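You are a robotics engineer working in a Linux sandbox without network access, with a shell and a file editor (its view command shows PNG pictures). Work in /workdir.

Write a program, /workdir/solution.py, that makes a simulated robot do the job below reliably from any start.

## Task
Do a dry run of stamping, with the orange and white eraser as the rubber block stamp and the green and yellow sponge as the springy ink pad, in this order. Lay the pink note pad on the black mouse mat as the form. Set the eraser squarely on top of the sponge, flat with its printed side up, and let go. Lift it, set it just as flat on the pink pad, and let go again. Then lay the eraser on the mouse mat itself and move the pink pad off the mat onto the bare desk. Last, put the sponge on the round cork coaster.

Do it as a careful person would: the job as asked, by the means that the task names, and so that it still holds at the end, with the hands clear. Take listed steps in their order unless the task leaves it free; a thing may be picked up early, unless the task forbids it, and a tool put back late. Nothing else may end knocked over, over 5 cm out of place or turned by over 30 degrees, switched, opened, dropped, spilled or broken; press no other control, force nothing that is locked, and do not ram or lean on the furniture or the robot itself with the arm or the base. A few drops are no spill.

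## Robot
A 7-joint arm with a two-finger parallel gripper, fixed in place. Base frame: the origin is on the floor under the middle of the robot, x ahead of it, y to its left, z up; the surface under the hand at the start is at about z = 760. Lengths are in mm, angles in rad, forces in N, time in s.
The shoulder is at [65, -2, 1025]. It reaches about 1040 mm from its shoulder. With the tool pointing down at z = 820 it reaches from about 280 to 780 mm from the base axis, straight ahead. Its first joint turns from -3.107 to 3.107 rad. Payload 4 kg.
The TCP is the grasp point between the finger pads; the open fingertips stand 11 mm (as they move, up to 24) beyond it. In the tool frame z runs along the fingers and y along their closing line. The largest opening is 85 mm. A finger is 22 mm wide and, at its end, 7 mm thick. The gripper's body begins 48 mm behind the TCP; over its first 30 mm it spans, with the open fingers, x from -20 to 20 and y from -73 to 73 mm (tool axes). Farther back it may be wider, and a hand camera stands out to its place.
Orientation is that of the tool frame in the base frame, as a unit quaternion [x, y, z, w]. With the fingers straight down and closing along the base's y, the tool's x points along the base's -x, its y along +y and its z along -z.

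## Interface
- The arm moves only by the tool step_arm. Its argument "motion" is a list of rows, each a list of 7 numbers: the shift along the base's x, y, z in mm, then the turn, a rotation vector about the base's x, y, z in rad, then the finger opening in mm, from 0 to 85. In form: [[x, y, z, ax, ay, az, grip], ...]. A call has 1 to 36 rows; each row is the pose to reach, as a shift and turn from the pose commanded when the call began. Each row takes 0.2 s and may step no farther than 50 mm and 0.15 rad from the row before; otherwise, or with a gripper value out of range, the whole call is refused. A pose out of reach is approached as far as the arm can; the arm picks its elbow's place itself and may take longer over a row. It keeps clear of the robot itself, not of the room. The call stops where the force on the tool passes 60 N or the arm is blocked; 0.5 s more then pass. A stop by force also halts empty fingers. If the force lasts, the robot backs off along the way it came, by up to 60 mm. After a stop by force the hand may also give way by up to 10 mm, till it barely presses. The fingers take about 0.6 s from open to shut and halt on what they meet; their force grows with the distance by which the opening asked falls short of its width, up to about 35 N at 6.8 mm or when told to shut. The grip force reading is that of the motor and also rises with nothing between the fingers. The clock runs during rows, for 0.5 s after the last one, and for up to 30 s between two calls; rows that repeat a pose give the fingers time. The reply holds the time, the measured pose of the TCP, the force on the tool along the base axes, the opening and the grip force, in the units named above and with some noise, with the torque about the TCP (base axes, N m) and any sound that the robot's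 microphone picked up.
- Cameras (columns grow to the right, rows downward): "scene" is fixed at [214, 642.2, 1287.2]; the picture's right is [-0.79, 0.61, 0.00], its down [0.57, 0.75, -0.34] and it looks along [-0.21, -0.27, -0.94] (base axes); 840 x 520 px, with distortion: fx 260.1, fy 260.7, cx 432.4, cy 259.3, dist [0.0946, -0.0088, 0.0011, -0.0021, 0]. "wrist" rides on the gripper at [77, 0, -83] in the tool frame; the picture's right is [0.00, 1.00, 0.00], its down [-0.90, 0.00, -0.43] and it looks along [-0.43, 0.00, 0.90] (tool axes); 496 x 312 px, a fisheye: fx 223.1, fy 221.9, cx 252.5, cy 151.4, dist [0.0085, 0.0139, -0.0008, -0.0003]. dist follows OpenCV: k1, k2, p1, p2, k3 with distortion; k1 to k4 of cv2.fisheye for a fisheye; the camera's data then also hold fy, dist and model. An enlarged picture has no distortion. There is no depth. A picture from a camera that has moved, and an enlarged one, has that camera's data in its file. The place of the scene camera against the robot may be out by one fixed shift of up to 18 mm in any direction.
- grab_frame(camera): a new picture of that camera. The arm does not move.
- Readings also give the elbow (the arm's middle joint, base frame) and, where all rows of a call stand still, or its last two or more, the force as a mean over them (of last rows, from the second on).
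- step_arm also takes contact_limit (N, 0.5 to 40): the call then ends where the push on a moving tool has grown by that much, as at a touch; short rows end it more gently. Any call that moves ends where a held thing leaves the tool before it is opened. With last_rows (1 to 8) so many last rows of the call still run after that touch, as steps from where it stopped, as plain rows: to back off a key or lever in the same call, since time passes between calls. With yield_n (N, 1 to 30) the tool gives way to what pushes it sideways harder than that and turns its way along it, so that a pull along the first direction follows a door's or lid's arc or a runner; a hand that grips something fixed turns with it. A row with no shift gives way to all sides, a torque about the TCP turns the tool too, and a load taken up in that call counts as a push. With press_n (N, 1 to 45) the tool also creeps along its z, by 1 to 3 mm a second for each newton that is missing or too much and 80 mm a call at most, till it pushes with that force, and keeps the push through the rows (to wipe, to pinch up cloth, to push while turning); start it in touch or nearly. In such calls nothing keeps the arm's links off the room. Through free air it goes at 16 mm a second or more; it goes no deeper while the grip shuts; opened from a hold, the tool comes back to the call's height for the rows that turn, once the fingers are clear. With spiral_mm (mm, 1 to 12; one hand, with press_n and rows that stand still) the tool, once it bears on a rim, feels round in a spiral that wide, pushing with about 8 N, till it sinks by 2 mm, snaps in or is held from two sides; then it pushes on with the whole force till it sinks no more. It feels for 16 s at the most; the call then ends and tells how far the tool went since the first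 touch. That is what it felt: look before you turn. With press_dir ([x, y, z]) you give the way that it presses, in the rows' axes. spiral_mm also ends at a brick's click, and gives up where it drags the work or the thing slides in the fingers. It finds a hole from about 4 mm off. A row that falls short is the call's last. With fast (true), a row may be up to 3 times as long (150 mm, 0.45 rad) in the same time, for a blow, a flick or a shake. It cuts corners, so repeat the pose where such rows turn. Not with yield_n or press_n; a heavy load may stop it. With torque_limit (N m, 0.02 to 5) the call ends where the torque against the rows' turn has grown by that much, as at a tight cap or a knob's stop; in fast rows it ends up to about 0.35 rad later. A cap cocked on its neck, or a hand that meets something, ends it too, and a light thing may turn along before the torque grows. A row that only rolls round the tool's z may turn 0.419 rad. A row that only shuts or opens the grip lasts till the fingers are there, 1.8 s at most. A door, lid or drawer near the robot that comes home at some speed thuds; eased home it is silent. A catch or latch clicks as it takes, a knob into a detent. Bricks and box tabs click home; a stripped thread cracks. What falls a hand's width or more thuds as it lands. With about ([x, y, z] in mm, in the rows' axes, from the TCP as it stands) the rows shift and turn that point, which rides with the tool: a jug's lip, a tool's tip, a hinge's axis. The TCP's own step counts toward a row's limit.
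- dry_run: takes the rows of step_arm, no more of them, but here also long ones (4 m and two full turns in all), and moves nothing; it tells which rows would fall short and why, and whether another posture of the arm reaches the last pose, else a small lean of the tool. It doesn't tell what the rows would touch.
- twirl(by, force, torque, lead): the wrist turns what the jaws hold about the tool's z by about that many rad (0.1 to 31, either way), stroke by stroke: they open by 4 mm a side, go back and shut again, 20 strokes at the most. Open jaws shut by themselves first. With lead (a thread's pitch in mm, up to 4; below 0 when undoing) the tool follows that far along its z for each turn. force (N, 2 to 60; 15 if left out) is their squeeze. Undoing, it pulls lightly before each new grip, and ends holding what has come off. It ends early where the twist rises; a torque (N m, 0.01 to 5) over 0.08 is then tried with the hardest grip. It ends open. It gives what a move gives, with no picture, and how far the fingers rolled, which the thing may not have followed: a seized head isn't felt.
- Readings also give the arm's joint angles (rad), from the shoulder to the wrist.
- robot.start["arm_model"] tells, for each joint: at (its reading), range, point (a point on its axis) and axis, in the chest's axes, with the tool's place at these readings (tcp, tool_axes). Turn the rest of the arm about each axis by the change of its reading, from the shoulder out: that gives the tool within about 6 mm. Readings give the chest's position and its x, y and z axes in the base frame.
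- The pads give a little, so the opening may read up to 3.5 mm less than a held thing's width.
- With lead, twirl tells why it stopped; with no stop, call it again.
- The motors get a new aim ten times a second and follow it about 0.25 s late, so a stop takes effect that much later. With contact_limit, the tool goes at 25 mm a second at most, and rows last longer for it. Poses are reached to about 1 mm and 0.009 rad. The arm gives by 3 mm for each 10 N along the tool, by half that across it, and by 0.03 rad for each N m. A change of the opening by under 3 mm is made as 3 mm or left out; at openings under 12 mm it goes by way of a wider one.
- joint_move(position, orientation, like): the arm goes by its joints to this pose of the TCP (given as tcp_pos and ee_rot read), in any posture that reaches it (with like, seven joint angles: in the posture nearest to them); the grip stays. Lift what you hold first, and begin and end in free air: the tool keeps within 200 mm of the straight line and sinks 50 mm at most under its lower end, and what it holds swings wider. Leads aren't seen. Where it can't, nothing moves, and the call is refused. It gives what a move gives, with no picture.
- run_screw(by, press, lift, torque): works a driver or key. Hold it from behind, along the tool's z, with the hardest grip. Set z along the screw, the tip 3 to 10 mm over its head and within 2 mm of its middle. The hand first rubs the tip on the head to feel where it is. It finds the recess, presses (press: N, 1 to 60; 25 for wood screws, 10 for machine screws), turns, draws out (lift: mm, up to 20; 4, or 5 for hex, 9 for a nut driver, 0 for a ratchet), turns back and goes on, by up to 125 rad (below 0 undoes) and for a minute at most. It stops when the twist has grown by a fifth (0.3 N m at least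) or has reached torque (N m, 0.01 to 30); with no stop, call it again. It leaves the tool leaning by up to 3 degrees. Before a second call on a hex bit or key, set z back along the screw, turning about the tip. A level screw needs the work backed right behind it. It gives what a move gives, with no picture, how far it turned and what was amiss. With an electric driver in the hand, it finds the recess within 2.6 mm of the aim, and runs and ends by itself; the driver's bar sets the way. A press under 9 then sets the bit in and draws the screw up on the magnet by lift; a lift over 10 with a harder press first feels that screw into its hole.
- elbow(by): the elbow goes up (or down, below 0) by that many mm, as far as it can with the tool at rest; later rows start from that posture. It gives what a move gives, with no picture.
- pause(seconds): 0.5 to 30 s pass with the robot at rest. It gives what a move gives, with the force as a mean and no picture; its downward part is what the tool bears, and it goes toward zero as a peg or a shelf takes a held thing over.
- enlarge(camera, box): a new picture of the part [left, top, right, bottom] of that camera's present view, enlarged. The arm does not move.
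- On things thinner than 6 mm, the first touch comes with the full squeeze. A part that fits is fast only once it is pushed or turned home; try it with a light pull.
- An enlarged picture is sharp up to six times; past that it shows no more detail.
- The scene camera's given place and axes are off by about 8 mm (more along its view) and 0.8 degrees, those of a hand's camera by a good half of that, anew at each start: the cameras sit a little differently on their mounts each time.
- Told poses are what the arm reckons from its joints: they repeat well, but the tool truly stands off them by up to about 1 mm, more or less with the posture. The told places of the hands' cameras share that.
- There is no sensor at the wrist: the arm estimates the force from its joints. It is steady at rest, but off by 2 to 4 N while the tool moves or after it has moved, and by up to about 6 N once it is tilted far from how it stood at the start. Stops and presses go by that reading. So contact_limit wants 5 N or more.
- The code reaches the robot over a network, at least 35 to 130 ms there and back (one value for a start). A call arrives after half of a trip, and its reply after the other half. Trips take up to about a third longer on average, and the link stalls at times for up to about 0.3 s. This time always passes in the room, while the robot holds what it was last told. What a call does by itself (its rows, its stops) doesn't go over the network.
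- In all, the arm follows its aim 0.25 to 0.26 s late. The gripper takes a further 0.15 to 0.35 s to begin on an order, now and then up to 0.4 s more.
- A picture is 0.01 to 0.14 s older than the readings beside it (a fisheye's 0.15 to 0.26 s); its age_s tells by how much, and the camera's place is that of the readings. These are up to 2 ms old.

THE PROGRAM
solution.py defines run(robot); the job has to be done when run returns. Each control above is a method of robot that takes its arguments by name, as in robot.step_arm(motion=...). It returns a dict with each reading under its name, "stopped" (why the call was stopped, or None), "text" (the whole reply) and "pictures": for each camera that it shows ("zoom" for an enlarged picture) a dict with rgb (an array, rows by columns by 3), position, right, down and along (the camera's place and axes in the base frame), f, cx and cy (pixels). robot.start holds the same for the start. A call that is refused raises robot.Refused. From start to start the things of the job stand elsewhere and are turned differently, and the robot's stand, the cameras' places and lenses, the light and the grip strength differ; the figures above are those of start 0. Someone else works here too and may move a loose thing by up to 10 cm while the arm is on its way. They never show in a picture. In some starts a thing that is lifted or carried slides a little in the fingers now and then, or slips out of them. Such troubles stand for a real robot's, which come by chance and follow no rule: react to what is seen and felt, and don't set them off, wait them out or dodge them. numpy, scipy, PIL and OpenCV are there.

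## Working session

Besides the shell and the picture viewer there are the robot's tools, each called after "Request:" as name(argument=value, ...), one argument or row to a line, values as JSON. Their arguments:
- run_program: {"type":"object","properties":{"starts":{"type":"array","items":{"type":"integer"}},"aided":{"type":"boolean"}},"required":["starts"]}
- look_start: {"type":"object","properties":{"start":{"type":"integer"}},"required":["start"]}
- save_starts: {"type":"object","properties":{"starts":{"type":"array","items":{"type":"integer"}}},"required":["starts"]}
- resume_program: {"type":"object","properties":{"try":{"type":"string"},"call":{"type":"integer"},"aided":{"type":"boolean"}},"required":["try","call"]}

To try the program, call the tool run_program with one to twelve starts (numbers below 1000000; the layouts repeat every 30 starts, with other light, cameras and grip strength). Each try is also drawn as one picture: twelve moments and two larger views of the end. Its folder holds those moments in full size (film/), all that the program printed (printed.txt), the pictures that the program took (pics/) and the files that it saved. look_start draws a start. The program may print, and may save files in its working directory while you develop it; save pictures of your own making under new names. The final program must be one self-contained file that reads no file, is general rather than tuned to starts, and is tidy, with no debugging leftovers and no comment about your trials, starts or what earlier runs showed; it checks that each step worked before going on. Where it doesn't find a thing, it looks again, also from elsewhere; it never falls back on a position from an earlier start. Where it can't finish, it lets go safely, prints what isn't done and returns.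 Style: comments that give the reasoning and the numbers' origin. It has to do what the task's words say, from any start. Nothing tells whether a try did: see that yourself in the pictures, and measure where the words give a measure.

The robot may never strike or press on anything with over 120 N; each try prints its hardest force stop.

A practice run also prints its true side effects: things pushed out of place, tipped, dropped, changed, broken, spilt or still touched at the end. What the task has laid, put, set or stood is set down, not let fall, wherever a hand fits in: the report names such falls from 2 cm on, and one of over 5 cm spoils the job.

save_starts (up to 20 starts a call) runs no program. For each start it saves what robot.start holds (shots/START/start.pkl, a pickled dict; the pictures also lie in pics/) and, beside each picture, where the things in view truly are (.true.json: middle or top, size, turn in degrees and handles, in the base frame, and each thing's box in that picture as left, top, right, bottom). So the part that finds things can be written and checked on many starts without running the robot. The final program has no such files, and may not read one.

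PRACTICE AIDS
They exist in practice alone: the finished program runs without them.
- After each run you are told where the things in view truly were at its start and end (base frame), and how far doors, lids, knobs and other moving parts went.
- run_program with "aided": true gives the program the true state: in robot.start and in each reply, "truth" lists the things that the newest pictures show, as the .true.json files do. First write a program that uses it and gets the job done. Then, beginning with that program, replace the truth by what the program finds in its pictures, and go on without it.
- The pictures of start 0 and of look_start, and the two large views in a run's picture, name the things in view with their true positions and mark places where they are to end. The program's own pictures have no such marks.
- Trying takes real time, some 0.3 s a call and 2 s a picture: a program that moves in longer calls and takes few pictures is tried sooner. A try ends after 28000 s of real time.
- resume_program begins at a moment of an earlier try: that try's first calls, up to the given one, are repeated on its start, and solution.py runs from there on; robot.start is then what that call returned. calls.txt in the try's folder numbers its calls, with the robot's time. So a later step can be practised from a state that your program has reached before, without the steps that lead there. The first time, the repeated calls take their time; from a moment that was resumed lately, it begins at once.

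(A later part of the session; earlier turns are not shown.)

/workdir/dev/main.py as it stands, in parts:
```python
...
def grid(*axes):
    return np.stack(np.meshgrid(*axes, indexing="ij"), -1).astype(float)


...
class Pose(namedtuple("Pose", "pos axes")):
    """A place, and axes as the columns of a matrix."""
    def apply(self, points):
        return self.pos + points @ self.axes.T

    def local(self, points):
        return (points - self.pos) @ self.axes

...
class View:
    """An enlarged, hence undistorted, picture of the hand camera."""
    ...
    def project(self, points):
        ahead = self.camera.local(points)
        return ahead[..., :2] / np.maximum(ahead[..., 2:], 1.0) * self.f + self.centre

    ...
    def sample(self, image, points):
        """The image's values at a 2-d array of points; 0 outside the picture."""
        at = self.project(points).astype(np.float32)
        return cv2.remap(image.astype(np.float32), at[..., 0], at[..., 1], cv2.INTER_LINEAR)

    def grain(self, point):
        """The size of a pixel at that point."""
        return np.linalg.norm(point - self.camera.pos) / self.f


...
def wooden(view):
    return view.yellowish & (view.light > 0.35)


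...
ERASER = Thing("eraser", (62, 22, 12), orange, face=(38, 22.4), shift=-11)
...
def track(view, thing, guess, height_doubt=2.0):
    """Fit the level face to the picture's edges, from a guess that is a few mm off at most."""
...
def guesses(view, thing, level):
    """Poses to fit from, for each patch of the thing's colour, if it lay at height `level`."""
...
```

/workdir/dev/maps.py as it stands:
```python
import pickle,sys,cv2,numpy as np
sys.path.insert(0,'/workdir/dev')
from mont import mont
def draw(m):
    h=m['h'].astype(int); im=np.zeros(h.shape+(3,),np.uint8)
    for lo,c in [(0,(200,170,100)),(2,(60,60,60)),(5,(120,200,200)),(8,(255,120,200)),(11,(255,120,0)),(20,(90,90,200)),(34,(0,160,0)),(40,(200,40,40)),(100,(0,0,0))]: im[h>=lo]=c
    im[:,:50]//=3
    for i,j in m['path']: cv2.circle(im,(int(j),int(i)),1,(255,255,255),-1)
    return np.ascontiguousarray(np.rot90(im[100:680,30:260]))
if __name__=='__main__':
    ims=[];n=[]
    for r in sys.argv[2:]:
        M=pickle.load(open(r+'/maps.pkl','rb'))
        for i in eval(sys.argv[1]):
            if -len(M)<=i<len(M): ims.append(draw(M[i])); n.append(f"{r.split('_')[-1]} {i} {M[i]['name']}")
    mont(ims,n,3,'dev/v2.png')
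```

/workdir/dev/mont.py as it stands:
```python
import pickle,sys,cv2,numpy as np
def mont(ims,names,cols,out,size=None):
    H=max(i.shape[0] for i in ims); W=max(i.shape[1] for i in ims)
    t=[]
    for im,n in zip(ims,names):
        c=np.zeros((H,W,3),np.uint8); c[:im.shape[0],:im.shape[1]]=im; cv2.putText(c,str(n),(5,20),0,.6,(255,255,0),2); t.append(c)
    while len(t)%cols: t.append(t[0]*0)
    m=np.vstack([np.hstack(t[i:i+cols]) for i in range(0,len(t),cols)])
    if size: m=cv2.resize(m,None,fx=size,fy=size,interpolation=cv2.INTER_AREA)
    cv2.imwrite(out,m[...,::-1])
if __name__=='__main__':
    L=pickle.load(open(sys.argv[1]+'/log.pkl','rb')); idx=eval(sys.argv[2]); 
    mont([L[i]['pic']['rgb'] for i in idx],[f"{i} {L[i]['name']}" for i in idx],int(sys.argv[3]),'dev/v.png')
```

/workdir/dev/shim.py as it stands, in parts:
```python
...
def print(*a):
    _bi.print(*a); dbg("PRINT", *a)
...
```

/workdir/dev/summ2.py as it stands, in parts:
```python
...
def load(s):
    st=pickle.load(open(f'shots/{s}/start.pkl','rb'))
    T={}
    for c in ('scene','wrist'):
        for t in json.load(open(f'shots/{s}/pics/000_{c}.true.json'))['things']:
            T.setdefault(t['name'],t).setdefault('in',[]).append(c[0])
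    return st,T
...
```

```bash
cd /workdir; sed -n 760,1090p dev/main.py; cat dev/shim.py dev/build.py dev/ed.py dev/lg.sh
```

```text
    def travel(self, tool):
        """Go to a pose with an empty hand, first rising clear of all that lies on the desk."""
        low = self.desk.level + TRAVEL - self.arm.tool.pos[2]
        if low > 5:
            self.arm.withdraw(low / -self.arm.tool.axes[2, 2])
        self.arm.glide(tool)

    def station(self, x, depth=45.0):
        """Look straight down from over the front of the desk; the fingers then hide only the floor."""
        frame = self.desk.frame
        self.travel(eased(viewpoint(frame.apply(np.array([x, depth, 0])), 300, frame.yaw + QUARTER)))

    def look_over(self, pose, back=0.0):
        """Look at a place from 230 above, standing `back`, and farther if the reach or the monitor ask it."""
        heading = azimuth(pose.pos)
        for back in np.arange(back, 400, 10):
            tool = eased(viewpoint(pose.pos - back * spin(heading)[:, 0], 230, heading))
            if stretch(tool) < REACH - 20 and self.desk.frame.local(tool.pos)[1] < Desk.SCREEN_DEPTH - 100:
                break
        self.travel(tool)
        return self.look()

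    def find(self, thing):
        """Look for a thing where it was last seen, then from stations along the desk."""
        def shown(view, seen):
            return self.desk.see_coaster(view) if thing is COASTER else thing in seen

        if thing in self.desk.poses and shown(*self.look_over(self.desk.poses[thing])):
            return
        self.desk.poses.pop(thing, None)
        mat = self.desk.frame.local(self.desk.poses[MAT].pos)[0]
        # Never past the middle of the mat, where the computer stands; each picture spans 600.
        offsets = (560, 280, 0) if thing is COASTER else (280, 560, 0)
        for depth, offset in grid([45, 140], offsets).reshape(-1, 2):
            self.station(mat - np.sign(mat) * offset, depth)
            if shown(*self.look(AHEAD)) and shown(*self.look_over(self.desk.poses[thing])):
                return
        self.desk.poses.pop(thing, None)
        raise Mishap(f"the {thing.name} is not to be found")

    def sight_pad(self):
        """Find the note pad before anything is known, from a ring close round the robot, where the air is free."""
        def on_ring(heading, radius=340.0):
            # Farther round than 1.3 rad, the upper arm would meet the scene camera's mast.
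            heading = np.clip(heading, -1.3, 1.3)
            return np.r_[SHOULDER[:2], DESK_LEVEL + 260] + radius * spin(heading)[:, 0]

        def sight(heading, box):
            self.arm.glide(Pose(on_ring(heading), tool_axes(heading, LOOK_DOWN)))
            view = self.arm.look(box, self.mount)
            near = [pose for pose in guesses(view, PAD, DESK_LEVEL) if np.linalg.norm(pose.pos - SHOULDER) < REACH]
            sighting = best_sighting(view, PAD, near, height_doubt=8)
            return sighting.pose if sighting and sighting.fit > 0.7 else None

        # Draw in before the camera swings round.
        start = self.arm.tool
        ahead = azimuth(start.pos)
        self.arm.move(Pose(on_ring(ahead, np.linalg.norm((start.pos - SHOULDER)[:2])), start.axes),
                      Pose(on_ring(ahead), start.axes))
        for heading in sorted((-1.2, -0.6, 0.0, 0.45, 0.9, 1.3), key=lambda h: abs(h - ahead)):
            # Pink light in the computer can pass for the pad once, but not from two places.
            first = sight(heading, WIDE)
            second = first and sight(azimuth(first.pos), CLOSE)
            if second and second.distance(first) < 40:
                return second
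        raise Mishap("the note pad is not to be found")

    def calibrate(self):
        """Measure the camera's mount and the desk's height on the note pad; returns the pad's pose.

        Turning the hand half round shows the mount's shift, and a change of height its tilt.
        """
        pad, views, sightings = self.sight_pad(), [], []
        heading = azimuth(pad.pos)

        def add_view(height, turn, lean):
            self.arm.glide(viewpoint(pad.pos, height, heading + turn, lean))
            view = self.arm.look(NARROW, self.mount)
            sighting = best_sighting(view, PAD, guesses(view, PAD, DESK_LEVEL), height_doubt=8)
            if not sighting:
                raise Mishap("the note pad is out of sight")
            views.append(view)
            sightings.append(sighting)
            return sighting.pose

        pad = add_view(280, -QUARTER, LOOK_DOWN)
        add_view(200, QUARTER, LOOK_DOWN)
        add_view(220, 0, 0.2)
        pad = solve_mount(views, sightings)[1]
        # These pictures give the height to about 12 mm; a light touch on the pad gives it to half a mm.
        self.arm.opening = 20.0
        tip = PAD.height + fingertip(self.arm.opening)
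        self.arm.move(Pose(pad.pos + (tip + 25) * UP, tool_axes(heading, 0)))
        touched = self.arm.move(self.arm.tool.shifted(-50 * UP), speed=10, feel=True)
        level = self.arm.tool.pos[2] - tip
        self.arm.withdraw(60)
        self.arm.opening = WIDEST
        add_view(200, 0, 0)
        mount, pad, error = solve_mount(views, sightings, level)
        if not touched or error > 1.0:      # 0.3 is usual
            raise Mishap("the note pad did not lie still while the camera was calibrated")
        self.mount = mount
        return Pose(np.r_[pad.pos[:2], level], pad.axes)

    def survey(self):
        """Calibrate, then find the desk's edge and the mat from over the pad."""
        pad = self.calibrate()
        self.arm.glide(eased(viewpoint(pad.pos, 320, azimuth(pad.pos))))
        view = self.arm.look(WIDE, self.mount)
        self.desk = Desk(front_edge(view, pad))
        self.desk.note(PAD, pad)
        self.station(0)
        view = self.arm.look(WIDE, self.mount)
        mat = self.desk.find_mat(view)
        if mat is None:
            raise Mishap("the mouse mat is not to be found")
        self.desk.poses[MAT] = mat
        self.look(AHEAD)

    def survey_mat(self):
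        """Measure the mat from over its front, and map afresh what lies on it."""
        desk = self.desk
        self.station(desk.frame.local(desk.poses[MAT].pos)[0])
        view = self.arm.look(AHEAD, self.mount)
        sighting = best_sighting(view, MAT, [desk.poses[MAT]], height_doubt=0)
        if not sighting:
            raise Mishap("the mouse mat is not where it seemed to be")
        desk.poses[MAT] = sighting.pose
        desk.see_wood(view)
        desk.see_things(view)
        desk.see_mat(view)

    # ---- planning

    def plan(self, thing, support, grips):
        """The grip and the place that leave the hand most room, at the place and, if not yet held, at the thing."""
        desk = self.desk
        heights = desk.heights(without=(thing,))
        swollen = [(cv2.dilate(heights, disc(2 * margin / desk.CELL)), weight)
                   for margin, weight in ((2, 0.3), (6, 0.05), (12, 0.01))]

        def strain(grip, pose):
            tool, points = pose.then(grip.tool), pose.apply(grip.outline(grip.opening))
            if stretch(tool) > REACH or abs(facing(tool)) > 2.3 or bend(tool)[0] < 0.15:
                return np.inf
            cells, rise = desk.cells(points), points[:, 2] - desk.level
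            crowding = sum(weight * np.maximum(map_[cells] - rise - 4, 0).sum() for map_, weight in swollen)
            overhead = np.minimum(desk.depth[cells] - desk.SCREEN_DEPTH, rise + CLEARANCE - desk.SCREEN_HEIGHT)
            crowding += 0.3 * np.maximum(overhead, 0).sum()
            return crowding + abs(facing(tool)) + max(stretch(tool) - 680, 0) / 10

        def keeps_wrist_bent(grip, place):
            on_the_way = [bend(pose.then(grip.tool)) for pose in turning(path, source, swing(grip, source, place))]
            return all(np.hypot(max(down, 0), aside) > 0.15 for down, aside in on_the_way)

        source, places = desk.poses[thing], desk.places(thing, support)
        path = desk.route(thing, thing.sole, source, places[0], 0)
        options = [(grip.cost + (0 if self.grip else strain(grip, source)), grip) for grip in grips]
        options = [(cost + strain(grip, place) + abs(wrap(place.yaw - source.yaw)), grip, place)
                   for cost, grip in options if cost < np.inf for place in places]
        for cost, grip, place in sorted(options, key=lambda option: option[0]):
            if cost < 400 and keeps_wrist_bent(grip, place):        # only computer and monitor cost that much
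                return grip, place
        raise Mishap(f"the hand cannot bring the {thing.name} to the {support.name}")

    # ---- handling

    def held_pose(self):
        pose = self.arm.tool.then(self.grip.tool.inverse())
        return Pose(pose.pos, spin(pose.yaw))

    def check_grip(self):
        if not self.arm.holds(self.grip):
            raise Mishap(f"the {self.grip.thing.name} is not in the fingers")

    def pick(self, grip):
        arm, thing = self.arm, grip.thing
        arm.opening = grip.opening
        above = (thing.height + CLEARANCE) * UP
        tool = self.desk.poses[thing].then(grip.tool)
        self.travel(tool.shifted(-(self.desk.level + TRAVEL + 15 - tool.pos[2]) / -tool.axes[2, 2] * tool.axes[:, 2]))
        # The last look is from just above the thing, since it may be moved at any time.
        expected = self.desk.poses[thing]
        if arm.move(tool.shifted(above), speed=25, feel=True):
            raise Mishap(f"something is in the way above the {thing.name}")
        view, seen = self.look()
        source = self.desk.poses[thing]
        turn = wrap(source.yaw - expected.yaw, QUARTER if thing is PAD else np.pi)
        if (thing not in seen or source.distance(expected) > 12 or abs(turn) > 0.2
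                or abs(source.pos[2] - expected.pos[2]) > 4):
            raise Mishap(f"the {thing.name} is no longer where it was")
        self.desk.poses[thing] = source = Pose(source.pos, spin(expected.yaw + turn))
        tool = source.then(grip.tool)
        arm.move(tool.shifted(above))
        if arm.move(tool, speed=15, feel=True) and arm.tool.pos[2] > tool.pos[2] + 3:
            raise Mishap(f"the fingers met something beside the {thing.name}")
        arm.fingers(grip.shut)
        self.grip, self.source = grip, source
        self.check_grip()
        arm.move(arm.tool.shifted(CLEARANCE * UP), speed=50)
        self.check_grip()
        # The squashed sponge has no straight edges to check.
        if thing is not SPONGE and not confirms(self.look()[0], thing, self.held_pose()):
            raise Mishap(f"the {thing.name} does not sit in the fingers as it should")

    def carry(self, goal, short=0.0):
        """Carry the held thing just clear of the ground to over `goal`, or to `short` of it."""
        desk, grip, start = self.desk, self.grip, self.held_pose()
        turn, outline = swing(grip, start, goal), grip.outline(grip.width)
        poses = turning(desk.route(grip.thing, outline[outline[:, 2] < 25], start, goal, turn), start, turn)
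        heights = cv2.dilate(np.minimum(desk.heights(without=(grip.thing,)), desk.ON_MAT), disc(10 / desk.CELL))
        needed = [(heights[desk.cells(pose.apply(outline))] - outline[:, 2]).max() for pose in poses]
        rise = ndimage.maximum_filter1d(needed, 3) + CLEARANCE      # a step early, since the arm rounds corners
        poses = [pose.shifted(up * UP).then(grip.tool) for pose, up in zip(poses, rise)
                 if pose.distance(goal) >= short]
        if poses:
            self.arm.move(*poses, speed=100)
        self.check_grip()

    def bring(self, support, place):
        """Carry the held thing to over its place, watching whether that has been moved."""
        desk, grip = self.desk, self.grip
        if support in (MAT, DESK):
            self.carry(place)
            return place
        for short in (SHORT, 0, 0, 0):
            self.carry(place, short)
            before = desk.poses[support]
            view, seen = self.look()
            if support is COASTER:
                if short:
                    desk.see_coaster(view)
            elif support not in seen and not short:
                self.carry(place.shifted(-SHORT * spin(self.arm.tool.yaw)[:, 0]))
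                if support not in self.look()[1]:
                    break
            desk.poses[grip.thing] = self.held_pose()
            place = self.plan(grip.thing, support, [grip])[1]
            if not short and desk.poses[support].distance(before) < 5:
                self.carry(place)
                return place
        raise Mishap(f"the {support.name} is no longer there")

    def set_down(self, place):
        """Lower the held thing till it touches, let go and back out."""
        arm, grip = self.arm, self.grip
        # The touch is felt late and faintly, so aim below. The sponge would just give, by 2.5 mm before
        # that is felt, and its spring would throw things about as the fingers open; so it is eased first.
        soft = grip.thing is SPONGE or place.pos[2] > self.desk.level + SPONGE.height - 5
        tool = place.then(grip.tool)
        if arm.move(tool.shifted(-(0.5 if soft else 6) * UP), speed=10, feel=True) and soft:
            arm.move(arm.tool.shifted(2 * UP))
        if arm.tool.pos[2] > tool.pos[2] + CLEARANCE and place is not self.source:
            raise Mishap(f"something lies where the {grip.thing.name} is to go")
        arm.fingers(grip.opening)
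        self.desk.poses[grip.thing], self.grip = place, None
        arm.withdraw(90)

    def free_hand(self):
        """After a mishap: put a thing that is still held back where it came from, and rise."""
        if self.grip and self.arm.holds(self.grip):
            try:
                self.carry(self.source)
                self.set_down(self.source)
            except Mishap:
                if self.arm.holds(self.grip):
                    self.arm.move(self.arm.tool.shifted(-60 * UP), speed=10, feel=True)
        if self.grip:
            self.desk.poses[self.grip.thing] = self.held_pose()
            self.arm.fingers(self.grip.opening)
            self.grip = None
        if self.desk and self.arm.tool.pos[2] < self.desk.level + TRAVEL - 5:
            self.arm.withdraw(80)

    def shows(self, thing, support, view, seen):
        """Whether this picture shows a thing lying on its support as the task asks."""
        desk = self.desk
        support_seen = desk.see_coaster(view) if support is COASTER else support in seen + [MAT, DESK]
        return (thing in seen and support_seen and desk.rests_on(thing, support)
                and (thing is not ERASER or shows_print(view, desk.poses[thing])))

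    def holds_good(self, thing, support):
        """Look a step's result over, if need be from two places, since glare comes and goes with the view."""
        return any(self.shows(thing, support, *self.look_over(self.desk.poses[thing], back)) for back in (0, 70))

    def transfer(self, thing, support, attempt):
        """Set a thing on a support and see that it lies there. After a mishap, first look for both."""
        desk = self.desk
        if support is MAT:
            self.survey_mat()
        for item in (support, thing):
            if item not in (MAT, DESK) and (attempt or item not in desk.poses):
                self.find(item)
        if support is PAD and not desk.rests_on(PAD, MAT):      # the form belongs on the mat
            self.transfer(PAD, MAT, attempt)
        # What has failed twice is not tried the same way again.
        grips = [Grip(thing, quarters, lean) for quarters in range(4) for lean in LEANS[attempt // 2:]]
        grip, place = self.plan(thing, support, [grip for grip in grips if grip.width < WIDEST - 5])
        self.pick(grip)
        self.set_down(self.bring(support, place))
        if not (self.shows(thing, support, *self.look()) or self.holds_good(thing, support)):
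            raise Mishap(f"the {thing.name} does not lie as it should on the {support.name}")

    def persist(self, action, first=0):
        """Call action(attempt) until it goes through without a mishap."""
        for attempt in range(first, ATTEMPTS):
            try:
                return action(attempt)
            except (Mishap, self.refused) as mishap:
                print(f"Mishap: {mishap}")
                self.free_hand()
        raise Mishap(f"gave up after {ATTEMPTS} attempts")


def run(robot):
    job, todo = Job(robot), list(STEPS)
    try:
        job.persist(lambda attempt: job.survey())
        for review in range(3):
            while todo:
                job.persist(lambda attempt: job.transfer(*todo[0], attempt), first=review)
                todo.pop(0)
            # The last three steps have to hold at the end. Looking at them also leaves the hand high and clear.
            todo = [step for step in STEPS[:2:-1] if not job.holds_good(*step)][::-1]
            if not todo:
                break
    except (Mishap, robot.Refused) as mishap:
        print(f"Stopped: {mishap}")
    print("Not done: " + ", ".join(f"{a.name} onto {b.name}" for a, b in todo) if todo else "Done.")


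# ======== development shim (not part of the final program) ========
import pickle as _pickle, builtins as _bi, time as _time, traceback as _tb, sys as _sys
_out = open("out.txt", "w"); _LOG = []; _T = {}; _J = [None]
def print(*a):
    _bi.print(*a); dbg("PRINT", *a)
def dbg(*a): _bi.print(*a, file=_out, flush=True)
def _stack():
    f = _sys._getframe(2); n = []
    while f:
        if f.f_code.co_name in ("sight_pad","calibrate","survey","survey_mat","find","look_over","pick","bring","carry","set_down","transfer","free_hand","holds_good","roll"): n.append(f.f_code.co_name)
        f = f.f_back
    return "/".join(n[::-1][-2:])
_NAMES = {"note pad":"sticky notes","eraser":"eraser","sponge":"sponge","mouse mat":"mouse mat","coaster":"coaster"}
class _Robot:
    def __init__(s, r): s.r = r; s.start = r.start; s.Refused = r.Refused; s.n = 0; s.last = r.start
    def step_arm(s, **k):
        s.n += 1; r = s.r.step_arm(**k); s.last = r
        dbg(f"  [{s.n}] t={r['clock']:.0f} {_stack()} rows={len(k['motion'])} z={r['tcp_pos'][2]} w={r['grip_width']} f={r['grip_force']} F={r['ft_force']} q6,7={np.round(r['joint angles'][2:],1).tolist()}", r["stopped"] or "")
        return r
    def elbow(s, **k):
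        s.n += 1; t = s.last['clock']; q = s.last['joint angles']; r = s.r.elbow(**k); s.last = r
        dbg(f"  [{s.n}] ELBOW dt={r['clock']-t:.1f} {np.round(q,1)} -> {np.round(r['joint angles'],1)}", r["stopped"] or ""); return r
    def enlarge(s, **k):
        s.n += 1; r = s.r.enlarge(**k); j = _J[0]
        for t in r.get("truth") or []: _T[t["name"]] = t
        _LOG.append(dict(name=_stack(), n=s.n, pic=r["pictures"]["zoom"], truth=r.get("truth"), mount=j.mount, box=k["box"],
                         frame=j.desk and tuple(j.desk.frame), poses=j.desk and {t.name: tuple(p) for t, p in j.desk.poses.items()},
                         held=j.grip and j.grip.thing.name, held_pose=j.grip and tuple(j.held_pose()), read={a: b for a, b in s.last.items() if a not in ("pictures", "truth")}))
        dbg(f"  [{s.n}] PIC {len(_LOG)-1} {_stack()}")
        return r
def _wrapm(cls, name, after):
    f = getattr(cls, name)
    def g(self, *a, **k):
        t = _time.process_time(); r = f(self, *a, **k); after(self, r, _time.process_time() - t, *a); return r
    setattr(cls, name, g)
def _err(th, p):
    t = _T.get(_NAMES[th.name])
    return "" if not t else f" err={np.round(p.pos + [0,0,th.height/2] - t['centre'],1)} tilt={t.get('tilt')}"
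def _uv(d, p): return f"{np.round(d.frame.local(p.pos))} yaw={np.degrees(wrap(p.yaw-d.frame.yaw)):.0f}"
_wrapm(Desk, "see_things", lambda d, r, t, *a: dbg(f"      sees ({t:.1f}s)", "; ".join(f"{th.name} {_uv(d, d.poses[th])}{_err(th, d.poses[th])}" for th in r)))
_wrapm(Desk, "see_coaster", lambda d, r, t, *a: dbg("      coaster", r, r and _uv(d, d.poses[COASTER]) + _err(COASTER, d.poses[COASTER])))
_wrapm(Job, "plan", lambda j, r, t, *a: dbg(f"    plan ({t:.1f}s) {a[0].name}->{a[1].name} width={r[0].width} lean={np.arctan2(r[0].tool.axes[2,0],-r[0].tool.axes[2,2]):.2f} toolyaw={np.degrees(wrap(r[1].then(r[0].tool).yaw-j.desk.frame.yaw)):.0f} place={_uv(j.desk, r[1])} stretch={stretch(r[1].then(r[0].tool)):.0f}"))
_wrapm(Job, "calibrate", lambda j, r, t, *a: dbg("    mount", np.round(j.mount[:3], 1), np.round(np.degrees(j.mount[3:]), 2), "level", r.pos[2].round(1), _err(PAD, r)))
_MAPS = []
_wrapm(Desk, "route", lambda d, r, t, *a: _MAPS.append(dict(n=len(_LOG), name=a[0].name, h=np.minimum(d.heights(without=(a[0],)), 255).astype(np.uint8), path=np.column_stack(d.cells(r)))))
_init = Job.__init__
def _i(self, robot): _init(self, robot); _J[0] = self
Job.__init__ = _i
_run = run
def run(robot):
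    try: _run(_Robot(robot))
    except Exception: dbg(_tb.format_exc()); _bi.print(_tb.format_exc()[-600:])
    finally:
        j = _J[0]
        if j.desk and MAT in j.desk.poses: _MAPS.append(dict(n=len(_LOG), name="end", h=np.minimum(j.desk.heights(), 255).astype(np.uint8), path=np.zeros((0, 2), int)))
        _pickle.dump(_LOG, open("log.pkl", "wb")); _pickle.dump(_MAPS, open("maps.pkl", "wb"))
import sys
src=open('/workdir/dev/main.py').read()
if len(sys.argv)<2 or sys.argv[1]!='final': src+=open('/workdir/dev/shim.py').read()+'\n'+'\n'.join(sys.argv[1:])+'\n'
compile(src,'solution.py','exec'); open('/workdir/solution.py','w').write(src)
def edit(*pairs, path='/workdir/dev/main.py'):
    s=open(path).read()
    for a,b in zip(pairs[::2],pairs[1::2]):
        assert s.count(a)==1,(s.count(a),a)
        s=s.replace(a,b)
    open(path,'w').write(s)
def between(a,b,new,path='/workdir/dev/main.py'):
    s=open(path).read(); assert s.count(a)==1,(s.count(a),a); i=s.index(a); j=s.index(b,i+1) if b else len(s)
    open(path,'w').write(s[:i]+new+s[j:])
#!/bin/bash
# lg.sh RUN from to : compact log between call numbers
awk -v a=$2 -v b=$3 '{ if (match($0,/^  \[[0-9]+\]/)) n=substr($0,4,RLENGTH-4)+0; if (n>=a && n<=b) print }' runs/$1/out.txt | sed -e 's/transfer\///; s/ q6,7=\[[^]]*\]//; s/; the commanded.*//; s/ tilt=None//g; s/the force on the tool changed by as much as was asked/TOUCH/; s/  */ /g' | cut -c1-${4:-230}
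```

```bash
cd /workdir; grep -n "cannot bring" runs/012_start13/out.txt; bash dev/lg.sh 012_start13 1 75 200 | tail -75; python3 dev/maps.py "range(8)" runs/012_start13
```

```text
47:PRINT Mishap: the hand cannot bring the eraser to the sponge
54:PRINT Mishap: the hand cannot bring the eraser to the sponge
 sees (0.6s) sponge [289. 233. 3.] yaw=-180 err=[-12.7 9.4 -0.1]; note pad [-0. 45. 0.] yaw=89 err=[-1.5 0.8 -0.1] tilt=0; eraser [-211. 30. 0.] yaw=-158 err=[-2.3 -0.9 -0.1] tilt=0
 [25] t=46 survey_mat rows=8 z=952.1 w=85.2 f=0.1 F=[-0.3, 1.6, -1.5] 
 [26] PIC 9 survey_mat
 sees (0.9s) sponge [300. 236. 3.] yaw=-179 err=[-2.7 3. -0.1]; note pad [-2. 44. 0.] yaw=179 err=[-3.2 1.1 -0.1] tilt=0; eraser [418. 359. 0.] yaw=-15 err=[ 6.789e+02 -2.015e+02 -1.000e-01] tilt=0
 plan (0.4s) note pad->mouse mat width=76.0 lean=0.00 toolyaw=90 place=[278. 84. 3.] yaw=-180 stretch=552
 [27] t=50 pick rows=8 z=869.1 w=85.2 f=0.0 F=[1.6, -0.1, -0.9] 
 [28] t=54 pick rows=16 z=799.5 w=85.2 f=0.0 F=[0.7, 1.9, -0.3] 
 [29] PIC 10 pick
 sees (0.4s) note pad [ 0. 45. 0.] yaw=89 err=[-1.2 0.4 -0.1] tilt=0
 [30] t=55 pick rows=2 z=798.8 w=85.2 f=0.0 F=[1.2, 0.9, -1.1] 
 [31] t=58 pick rows=9 z=775.0 w=85.2 f=0.1 F=[1.8, -0.8, -0.7] 
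 [32] t=59 pick rows=1 z=775.4 w=76.0 f=24.3 F=[1.7, -0.8, 0.4] 
 [33] t=60 pick rows=3 z=788.8 w=76.0 f=24.4 F=[1.4, 0.2, -2.6] 
 [34] PIC 11 pick
 sees (0.2s) 
 [35] t=65 bring/carry rows=17 z=795.9 w=76.0 f=24.1 F=[0.2, 0.3, -1.6] 
 [36] t=68 set_down rows=13 z=778.8 w=76.0 f=25.2 F=[0.9, 2.2, 0.7] stopped in row 12: TOUCH
 [37] t=69 set_down rows=1 z=778.7 w=85.2 f=0.2 F=[1.1, 2.1, 0.1] 
 [38] t=70 set_down rows=5 z=868.2 w=85.2 f=0.1 F=[0.7, -0.4, -1.7] 
 [39] PIC 12 transfer
 sees (0.3s) note pad [277. 85. 3.] yaw=-180 err=[-1.4 0.7 -0.1] tilt=0
PRINT Mishap: the hand cannot bring the eraser to the sponge
 [40] t=73 find/look_over rows=6 z=885.9 w=85.2 f=0.1 F=[0.0, 1.2, -1.3] 
 [41] PIC 13 find/look_over
 sees (0.4s) sponge [303. 236. 3.] yaw=179 err=[-0.8 1.6 -0.1]; note pad [278. 84. 3.] yaw=90 err=[-0.8 -0.1 -0.1] tilt=0
 [42] t=74 find/look_over rows=3 z=880.5 w=85.2 f=0.0 F=[-0.5, 1.8, -2.3] 
 [43] PIC 14 find/look_over
 sees (0.8s) sponge [303. 235. 3.] yaw=179 err=[-1.2 0.7 -0.1]; note pad [278. 84. 3.] yaw=90 err=[-0.8 -0.1 -0.1] tilt=0; eraser [437. 382. 0.] yaw=91 err=[ 7.082e+02 -1.984e+02 -1.000e-01] tilt=0
PRINT Mishap: the hand cannot bring the eraser to the sponge
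 [44] t=77 find/look_over rows=3 z=885.1 w=85.2 f=0.0 F=[1.8, 1.2, -0.3] 
 [45] PIC 15 find/look_over
 sees (0.4s) sponge [303. 235. 3.] yaw=179 err=[-1.5 0.7 -0.1]; note pad [278. 84. 3.] yaw=90 err=[-1.3 -0.6 -0.1] tilt=0
 [46] t=79 find/look_over rows=4 z=881.5 w=85.2 f=0.1 F=[0.0, 0.7, -0.6] 
 [47] PIC 16 find/look_over
 sees (0.8s) sponge [303. 235. 3.] yaw=179 err=[-1.5 0.7 -0.1]
 [48] t=83 find rows=13 z=952.3 w=85.2 f=0.1 F=[1.6, 0.1, -0.9] 
 [49] PIC 17 find
 sees (0.7s) note pad [276. 86. 3.] yaw=-179 err=[-1.2 2.6 -0.1] tilt=0; eraser [-210. 30. 0.] yaw=-157 err=[-1.9 -1.2 -0.1] tilt=0
 [50] t=86 find/look_over rows=6 z=881.8 w=85.2 f=0.0 F=[1.3, 0.7, -0.2] 
 [51] PIC 18 find/look_over
 sees (0.3s) eraser [-210. 31. 0.] yaw=-158 err=[-1.2 -0.1 -0.1] tilt=0
 plan (0.2s) eraser->sponge width=22.0 lean=0.25 toolyaw=-1 place=[303. 235. 35.] yaw=179 stretch=677
 [52] t=90 pick rows=15 z=869.4 w=38.0 f=0.0 F=[1.6, 2.0, 0.2] 
 [53] t=94 pick rows=14 z=812.6 w=38.0 f=0.0 F=[0.0, 1.2, 0.8] 
 [54] PIC 19 pick
 sees (0.4s) eraser [-210. 31. 0.] yaw=-157 err=[-0.9 -0.7 -0.1] tilt=0
 [55] t=95 pick rows=2 z=814.0 w=38.0 f=0.1 F=[2.0, 1.8, -1.4] 
 [56] t=98 pick rows=11 z=786.4 w=38.0 f=0.0 F=[1.9, 1.4, 1.5] 
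 [57] t=100 pick rows=1 z=786.4 w=22.0 f=23.9 F=[1.8, 1.5, 1.5] 
 [58] t=101 pick rows=3 z=800.3 w=22.0 f=24.1 F=[1.1, 0.6, -2.8] 
 [59] PIC 20 pick
 sees (0.2s) 
 [60] t=108 bring/carry rows=28 z=813.4 w=22.0 f=24.2 F=[0.2, 0.3, -0.6] 
 [61] PIC 21 bring
 sees (0.3s) note pad [276. 86. 3.] yaw=-179 err=[-1.2 2.6 -0.1] tilt=0
 plan (0.2s) eraser->sponge width=22.0 lean=0.25 toolyaw=-1 place=[303. 235. 35.] yaw=179 stretch=677
 [62] t=111 bring/carry rows=10 z=836.1 w=22.0 f=23.8 F=[0.0, 1.2, -1.5] 
 [63] PIC 22 bring
 sees (0.2s) sponge [303. 235. 3.] yaw=179 err=[-1.5 0.7 -0.1]; note pad [276. 86. 3.] yaw=-179 err=[-1.2 2.6 -0.1] tilt=0
 plan (0.2s) eraser->sponge width=22.0 lean=0.25 toolyaw=-1 place=[303. 235. 35.] yaw=179 stretch=677
 [64] t=113 bring/carry rows=2 z=836.2 w=22.0 f=23.9 F=[-0.5, 0.3, -1.7] 
 [65] t=115 set_down rows=9 z=821.5 w=22.0 f=24.3 F=[1.4, 1.2, 1.7] 
 [66] t=116 set_down rows=1 z=821.5 w=38.0 f=0.1 F=[1.4, 1.1, 1.9] 
 [67] t=118 set_down rows=5 z=908.6 w=38.0 f=0.1 F=[1.7, -0.4, -0.6] 
 [68] PIC 23 transfer
 sees (0.5s) sponge [304. 235. 3.] yaw=179 err=[-0.5 0.5 -0.1]; note pad [279. 84. 3.] yaw=90 err=[-0.6 -0.6 -0.1] tilt=0; eraser [304. 235. 35.] yaw=179 err=[ 0.3 0.3 -0.1] tilt=0
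 plan (0.4s) eraser->note pad width=22.0 lean=0.25 toolyaw=0 place=[279. 84. 13.] yaw=-180 stretch=523
 [69] t=120 pick rows=3 z=869.3 w=38.0 f=0.0 F=[0.7, 1.2, 0.8] 
 [70] t=122 pick rows=6 z=848.3 w=38.0 f=0.0 F=[1.5, 1.2, 0.5] 
 [71] PIC 24 pick
 sees (0.6s) sponge [304. 235. 3.] yaw=179 err=[-0.7 -0.1 -0.1]; note pad [279. 84. 3.] yaw=90 err=[-0.6 -0.6 -0.1] tilt=0; eraser [303. 234. 35.] yaw=180 err=[-0.6 0.3 -0.1] tilt=0
 [72] t=123 pick rows=2 z=848.6 w=38.0 f=0.0 F=[1.9, 2.5, 0.5] 
 [73] t=126 pick rows=10 z=821.1 w=38.0 f=0.0 F=[1.1, 0.6, 1.0] 
 [74] t=128 pick rows=1 z=821.4 w=22.0 f=24.1 F=[1.2, 0.7, 1.1] 
 [75] t=129 pick rows=3 z=835.5 w=22.0 f=23.8 F=[0.4, 1.5, -1.9] 
```

View /workdir/dev/v2.png

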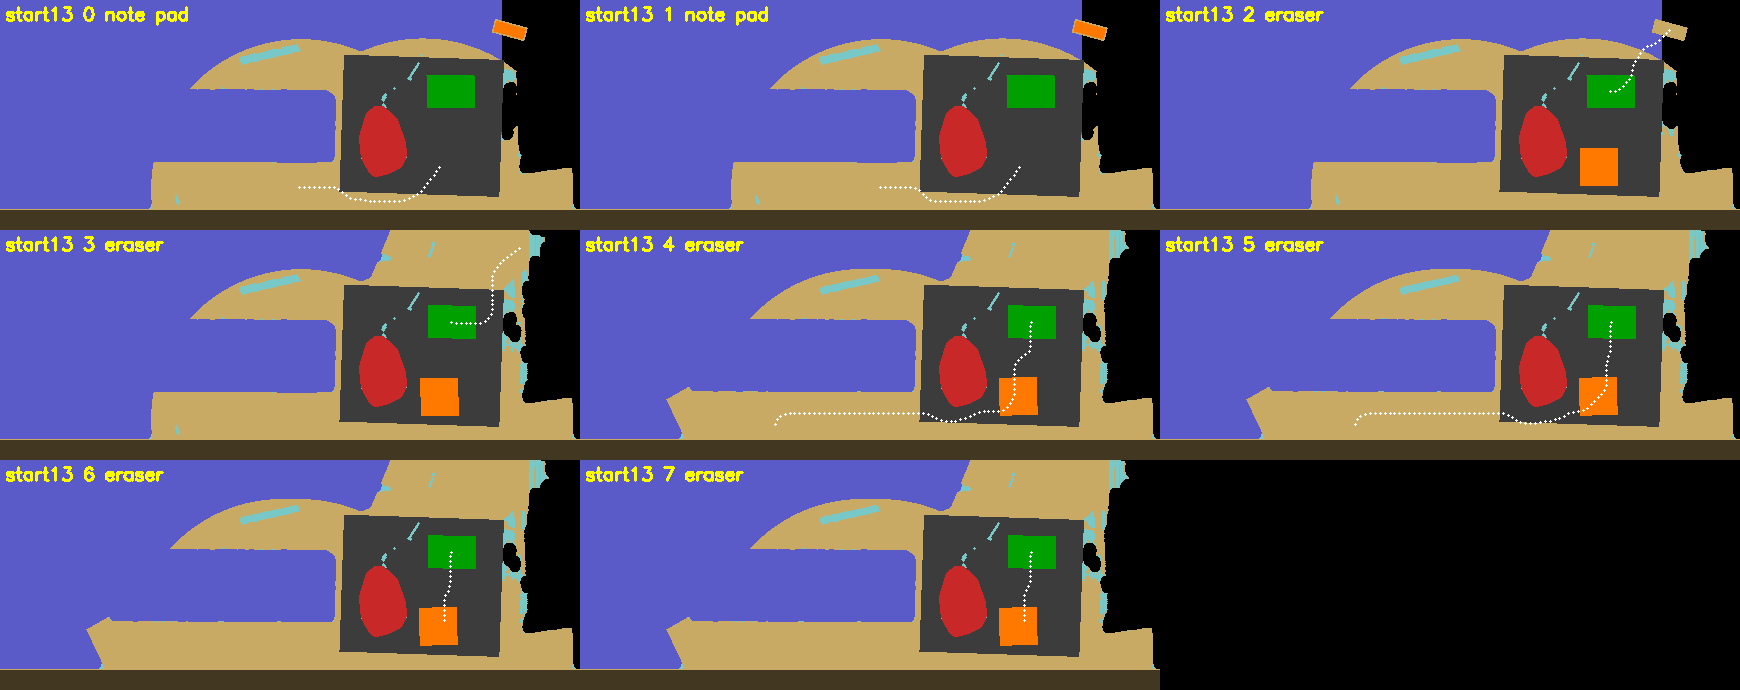

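```bash
cd /workdir; cat dev/mont.py; python3 dev/mont.py runs/012_start13 "[9,14,16,18]" 2
```

```text
import pickle,sys,cv2,numpy as np
def mont(ims,names,cols,out,size=None):
    H=max(i.shape[0] for i in ims); W=max(i.shape[1] for i in ims)
    t=[]
    for im,n in zip(ims,names):
        c=np.zeros((H,W,3),np.uint8); c[:im.shape[0],:im.shape[1]]=im; cv2.putText(c,str(n),(5,20),0,.6,(255,255,0),2); t.append(c)
    while len(t)%cols: t.append(t[0]*0)
    m=np.vstack([np.hstack(t[i:i+cols]) for i in range(0,len(t),cols)])
    if size: m=cv2.resize(m,None,fx=size,fy=size,interpolation=cv2.INTER_AREA)
    cv2.imwrite(out,m[...,::-1])
if __name__=='__main__':
    L=pickle.load(open(sys.argv[1]+'/log.pkl','rb')); idx=eval(sys.argv[2]); 
    mont([L[i]['pic']['rgb'] for i in idx],[f"{i} {L[i]['name']}" for i in idx],int(sys.argv[3]),'dev/v.png')
```

View /workdir/dev/v.png

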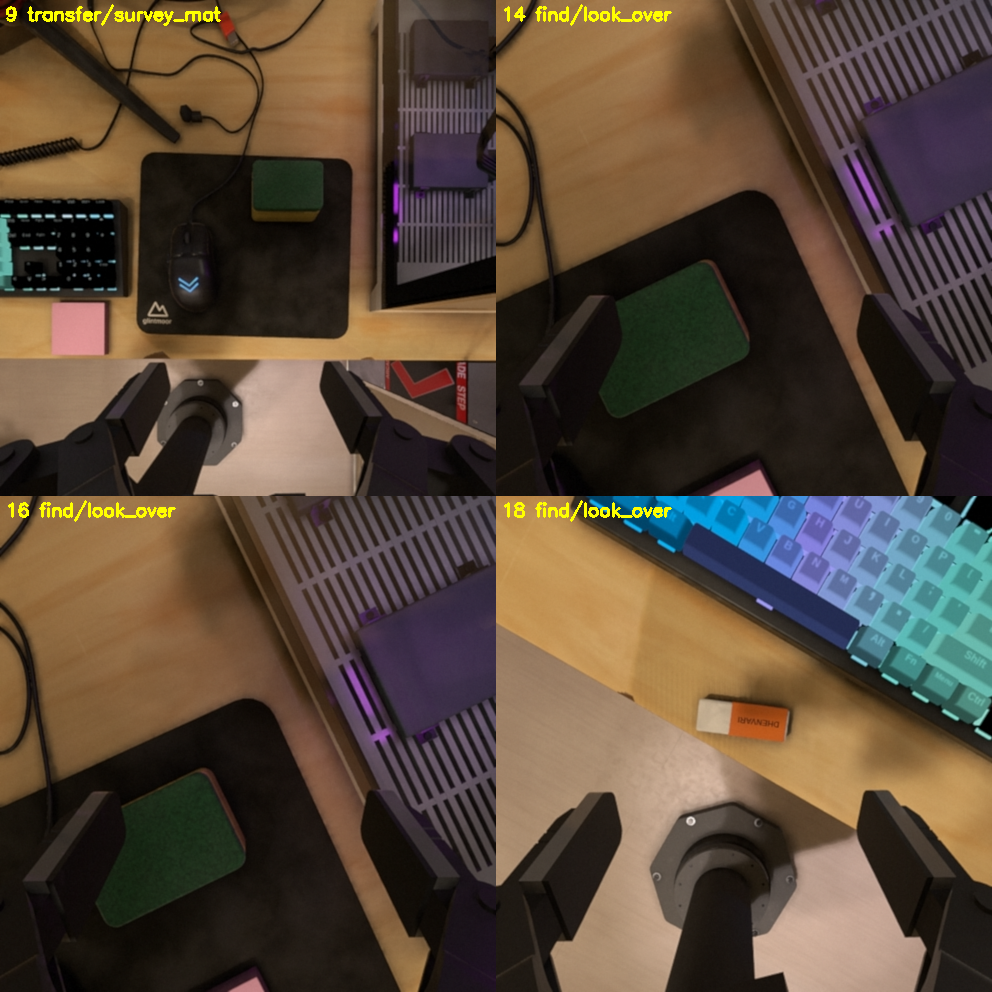

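```bash
cd /workdir; cat > dev/t11.py <<'E'
import pickle,glob,sys,numpy as np
sys.path.insert(0,'dev')
from main import *
rows=[]
for run in sorted(glob.glob('runs/0*')):
    try: L=pickle.load(open(run+'/log.pkl','rb'))
    except Exception: continue
    if not isinstance(L,list) or not L or not isinstance(L[0],dict) or 'mount' not in L[0]: continue
    T={}
    for i,l in enumerate(L):
        for t in l.get('truth') or []: T[t['name']]=t
        if l.get('frame') is None or l.get('held')=='eraser' or 'eraser' not in T: continue
        v=View(l['pic'],l['mount']); fr=Pose(*l['frame'])
        wood=wooden(v); wr,wb=(np.median(v.red[wood]),np.median(v.blue[wood])) if wood.any() else (0,0)
        for lev in (0,13,35):
          for g in guesses(v,ERASER,fr.pos[2]+lev):
            if not -30<fr.local(g.pos)[1]<420: continue
            s=track(v,ERASER,g,0)
            if s.fit<0.45: continue
            c=np.array(T['eraser']['centre']); 
            px=np.linalg.norm(v.project(s.pose.apply(np.array([0,0,12.])))-v.project(c+[0,0,6]))*v.grain(c)
            true=px<25
            if true and abs(c[2]-6-fr.pos[2]-lev)>5: continue
            sl=s.pose.apply(grid(np.linspace(-26,4,8),np.linspace(-8,8,5),[12])[:,:,0])
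            wh=s.pose.apply(grid(np.linspace(13,27,8),np.linspace(-8,8,5),[12])[:,:,0])
            f=lambda im,p: np.median(v.sample(im,p))
            rows.append((run[5:],i,true,round(px),round(s.fit,2),f(v.red,sl),f(v.blue,sl),f(v.red,wh),f(v.blue,wh),np.log((f(v.b,wh)+.1)/(f(v.b,sl)+.1)),wr,wb,v.grain(c)))
pickle.dump(rows,open('dev/er.pkl','wb'))
R=np.array([r[2:] for r in rows],float)
np.set_printoptions(precision=2,suppress=True,linewidth=200)
print('true',(R[:,0]==1).sum()); print(np.percentile(R[R[:,0]==1][:,1:],[0,1,5,50,95,99,100],axis=0))
for r in rows:
    if not r[2]: print(r[0],r[1],np.array(r[3:],float))
E
time python3 dev/t11.py | tail -70
```

```text
008_start4 8 [38.    0.5   0.42 -0.62  0.16 -0.21  0.4   0.24 -0.48  2.46]
008_start6 6 [1323.      0.69    0.66    0.07    0.47    0.14    0.42    0.17   -0.42    4.02]
008_start6 6 [1074.      0.53    0.53    0.01    0.11   -0.12    0.7     0.17   -0.42    4.02]
009_start9 7 [662.     0.7    0.56  -0.01   0.11   0.07   0.54   0.23  -0.46   2.74]
009_start9 7 [684.     0.47   0.55   0.08   0.1    0.05  -0.02   0.23  -0.46   2.74]
009_start9 7 [662.     0.67   0.56  -0.01   0.11   0.06   0.55   0.23  -0.46   2.74]
009_start9 7 [671.     0.58   0.59   0.07   0.09   0.06   0.47   0.23  -0.46   2.74]
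009_start9 7 [661.     0.61   0.57  -0.01   0.11   0.06   0.77   0.23  -0.46   2.74]
009_start9 9 [1205.      0.52    0.78    0.04    0.46   -0.2     0.48    0.23   -0.43    2.56]
009_start9 9 [1204.      0.48    0.74    0.03    0.34   -0.17    0.37    0.23   -0.43    2.56]
010_start17 43 [27.    0.66  0.49 -0.43  0.09 -0.18 -0.8   0.22 -0.39  0.58]
010_start17 43 [37.    0.5   0.48 -0.42  0.1  -0.2  -0.83  0.22 -0.39  0.58]
010_start17 43 [27.    0.62  0.48 -0.42  0.1  -0.19 -0.78  0.22 -0.39  0.58]
010_start17 59 [2532.      0.52    0.41   -0.57    0.19   -0.49    1.12    0.2    -0.51    2.47]
010_start9 7 [666.     0.53   0.59   0.07   0.18  -0.37   0.41   0.23  -0.46   2.75]
010_start9 7 [667.     0.47   0.58   0.05   0.18  -0.4    0.39   0.23  -0.46   2.75]
010_start9 7 [670.     0.47   0.55   0.04   0.18  -0.41   0.39   0.23  -0.46   2.75]
011_start16 23 [307.     0.77   0.56  -0.07   0.53  -0.03  -0.11   0.25  -0.45   1.53]
011_start16 23 [288.     0.59   0.59  -0.15   0.5    0.05   0.51   0.25  -0.45   1.53]
011_start16 23 [306.     0.75   0.57  -0.07   0.52  -0.     0.05   0.25  -0.45   1.53]
011_start16 23 [286.     0.55   0.57  -0.13   0.5    0.05   0.37   0.25  -0.45   1.53]
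011_start16 23 [303.     0.56   0.56  -0.07   0.51   0.03   0.26   0.25  -0.45   1.53]
011_start16 35 [30.    0.67  0.49 -0.37  0.15 -0.15 -0.99  0.26 -0.36  0.58]
011_start17 39 [26.    0.55  0.43 -0.39  0.19  0.16 -0.69  0.23 -0.39  0.59]
011_start17 39 [34.    0.45  0.43 -0.38  0.12  0.09 -0.64  0.23 -0.39  0.59]
011_start22 26 [313.     0.48   0.53  -0.2    0.54  -0.12  -0.05   0.24  -0.45   1.56]
011_start22 26 [314.     0.61   0.63  -0.21   0.54  -0.12  -0.1    0.24  -0.45   1.56]
011_start22 26 [313.     0.47   0.53  -0.21   0.54  -0.11  -0.03   0.24  -0.45   1.56]
011_start22 26 [313.     0.61   0.63  -0.22   0.54  -0.11  -0.06   0.24  -0.45   1.56]
011_start22 26 [313.     0.55   0.65  -0.24   0.53  -0.07   0.04   0.24  -0.45   1.56]
011_start22 26 [313.     0.47   0.66  -0.24   0.53  -0.06   0.05   0.24  -0.45   1.56]
011_start22 36 [30.    0.52  0.65 -0.64  0.14 -0.15 -0.45  0.27 -0.35  0.59]
011_start22 36 [29.    0.72  0.65 -0.64  0.14 -0.17 -0.47  0.27 -0.35  0.59]
011_start22 36 [28.    0.66  0.64 -0.63  0.15 -0.17 -0.45  0.27 -0.35  0.59]
011_start22 36 [38.    0.56  0.64 -0.62  0.16 -0.18 -0.54  0.27 -0.35  0.59]
011_start22 36 [26.    0.58  0.64 -0.63  0.15 -0.17 -0.42  0.27 -0.35  0.59]
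011_start9 7 [658.     0.66   0.55  -0.01   0.11   0.06   0.52   0.23  -0.46   2.73]
011_start9 7 [666.     0.56   0.6    0.08   0.09   0.06   0.31   0.23  -0.46   2.73]
011_start9 7 [658.     0.62   0.55  -0.01   0.11   0.06   0.55   0.23  -0.46   2.73]
011_start9 7 [667.     0.62   0.58   0.07   0.09   0.06   0.39   0.23  -0.46   2.73]
011_start9 7 [657.     0.55   0.55  -0.03   0.11   0.06   0.74   0.23  -0.46   2.73]
012_start13 7 [875.     0.67   0.4   -0.49   0.38  -0.51   0.14   0.28  -0.5    3.06]
012_start13 7 [875.     0.55   0.4   -0.49   0.38  -0.51   0.14   0.28  -0.5    3.06]
012_start13 7 [874.     0.59   0.39  -0.48   0.38  -0.51   0.14   0.28  -0.5    3.06]
012_start13 7 [875.     0.62   0.39  -0.49   0.38  -0.51   0.14   0.28  -0.5    3.06]
012_start13 7 [872.     0.52   0.39  -0.48   0.37  -0.5    0.14   0.28  -0.5    3.06]
012_start13 7 [873.     0.52   0.39  -0.48   0.37  -0.5    0.14   0.28  -0.5    3.06]
012_start13 7 [873.     0.52   0.39  -0.48   0.38  -0.5    0.15   0.28  -0.5    3.06]
012_start13 7 [873.     0.5    0.39  -0.48   0.37  -0.5    0.13   0.28  -0.5    3.06]
012_start13 9 [1379.      0.69    0.4    -0.51    0.26   -0.3    -0.2     0.3    -0.51    2.82]
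012_start13 9 [1381.      0.64    0.4    -0.5     0.25   -0.29   -0.09    0.3    -0.51    2.82]
012_start13 9 [1458.      0.45    0.39   -0.56    0.32   -0.47    0.26    0.3    -0.51    2.82]
012_start13 9 [1457.      0.45    0.39   -0.56    0.32   -0.47    0.25    0.3    -0.51    2.82]
012_start13 9 [1379.      0.5     0.4    -0.5     0.24   -0.27   -0.09    0.3    -0.51    2.82]
012_start13 9 [1382.      0.53    0.4    -0.5     0.24   -0.27   -0.      0.3    -0.51    2.82]
012_start13 9 [1382.      0.45    0.4    -0.49    0.26   -0.28   -0.13    0.3    -0.51    2.82]
012_start13 9 [1393.      0.5     0.4    -0.5     0.3    -0.31   -0.25    0.3    -0.51    2.82]
012_start13 9 [878.     0.48   0.4   -0.83   0.     0.    -4.88   0.3   -0.51   2.82]
012_start13 14 [2391.      0.48    0.41   -0.8     0.34   -0.54    0.61    0.31   -0.47    2.21]
012_start13 29 [308.     0.5    0.4   -0.49   0.27  -0.34  -0.27   0.29  -0.5    1.45]
012_start13 29 [303.     0.48   0.4   -0.51   0.38  -0.44  -0.43   0.29  -0.5    1.45]
012_start13 29 [307.     0.5    0.4   -0.5    0.27  -0.34  -0.34   0.29  -0.5    1.45]
012_start13 29 [270.     0.62   0.56  -0.03   0.33  -0.17  -1.27   0.29  -0.5    1.45]
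012_start13 29 [292.     0.56   0.57  -0.03   0.56  -0.04  -0.01   0.29  -0.5    1.45]
012_start22 7 [25.    0.84  0.62 -0.84  0.16 -0.23  0.84  0.24 -0.46  3.49]
012_start22 7 [25.    0.78  0.61 -0.83  0.15 -0.24  0.85  0.24 -0.46  3.49]
012_start22 8 [25.    0.89  0.66 -0.92  0.13 -0.18  1.24  0.24 -0.48  2.13]
012_start22 8 [25.    0.81  0.66 -0.92  0.14 -0.19  1.21  0.24 -0.48  2.13]
012_start5 9 [26.    0.55  0.68 -1.05  0.19 -0.35  1.1   0.24 -0.49  2.5 ]
012_start5 9 [26.    0.53  0.67 -1.04  0.17 -0.27  1.2   0.24 -0.49  2.5 ]
real	1m27.915s
user	1m27.110s
sys	0m1.058s
```

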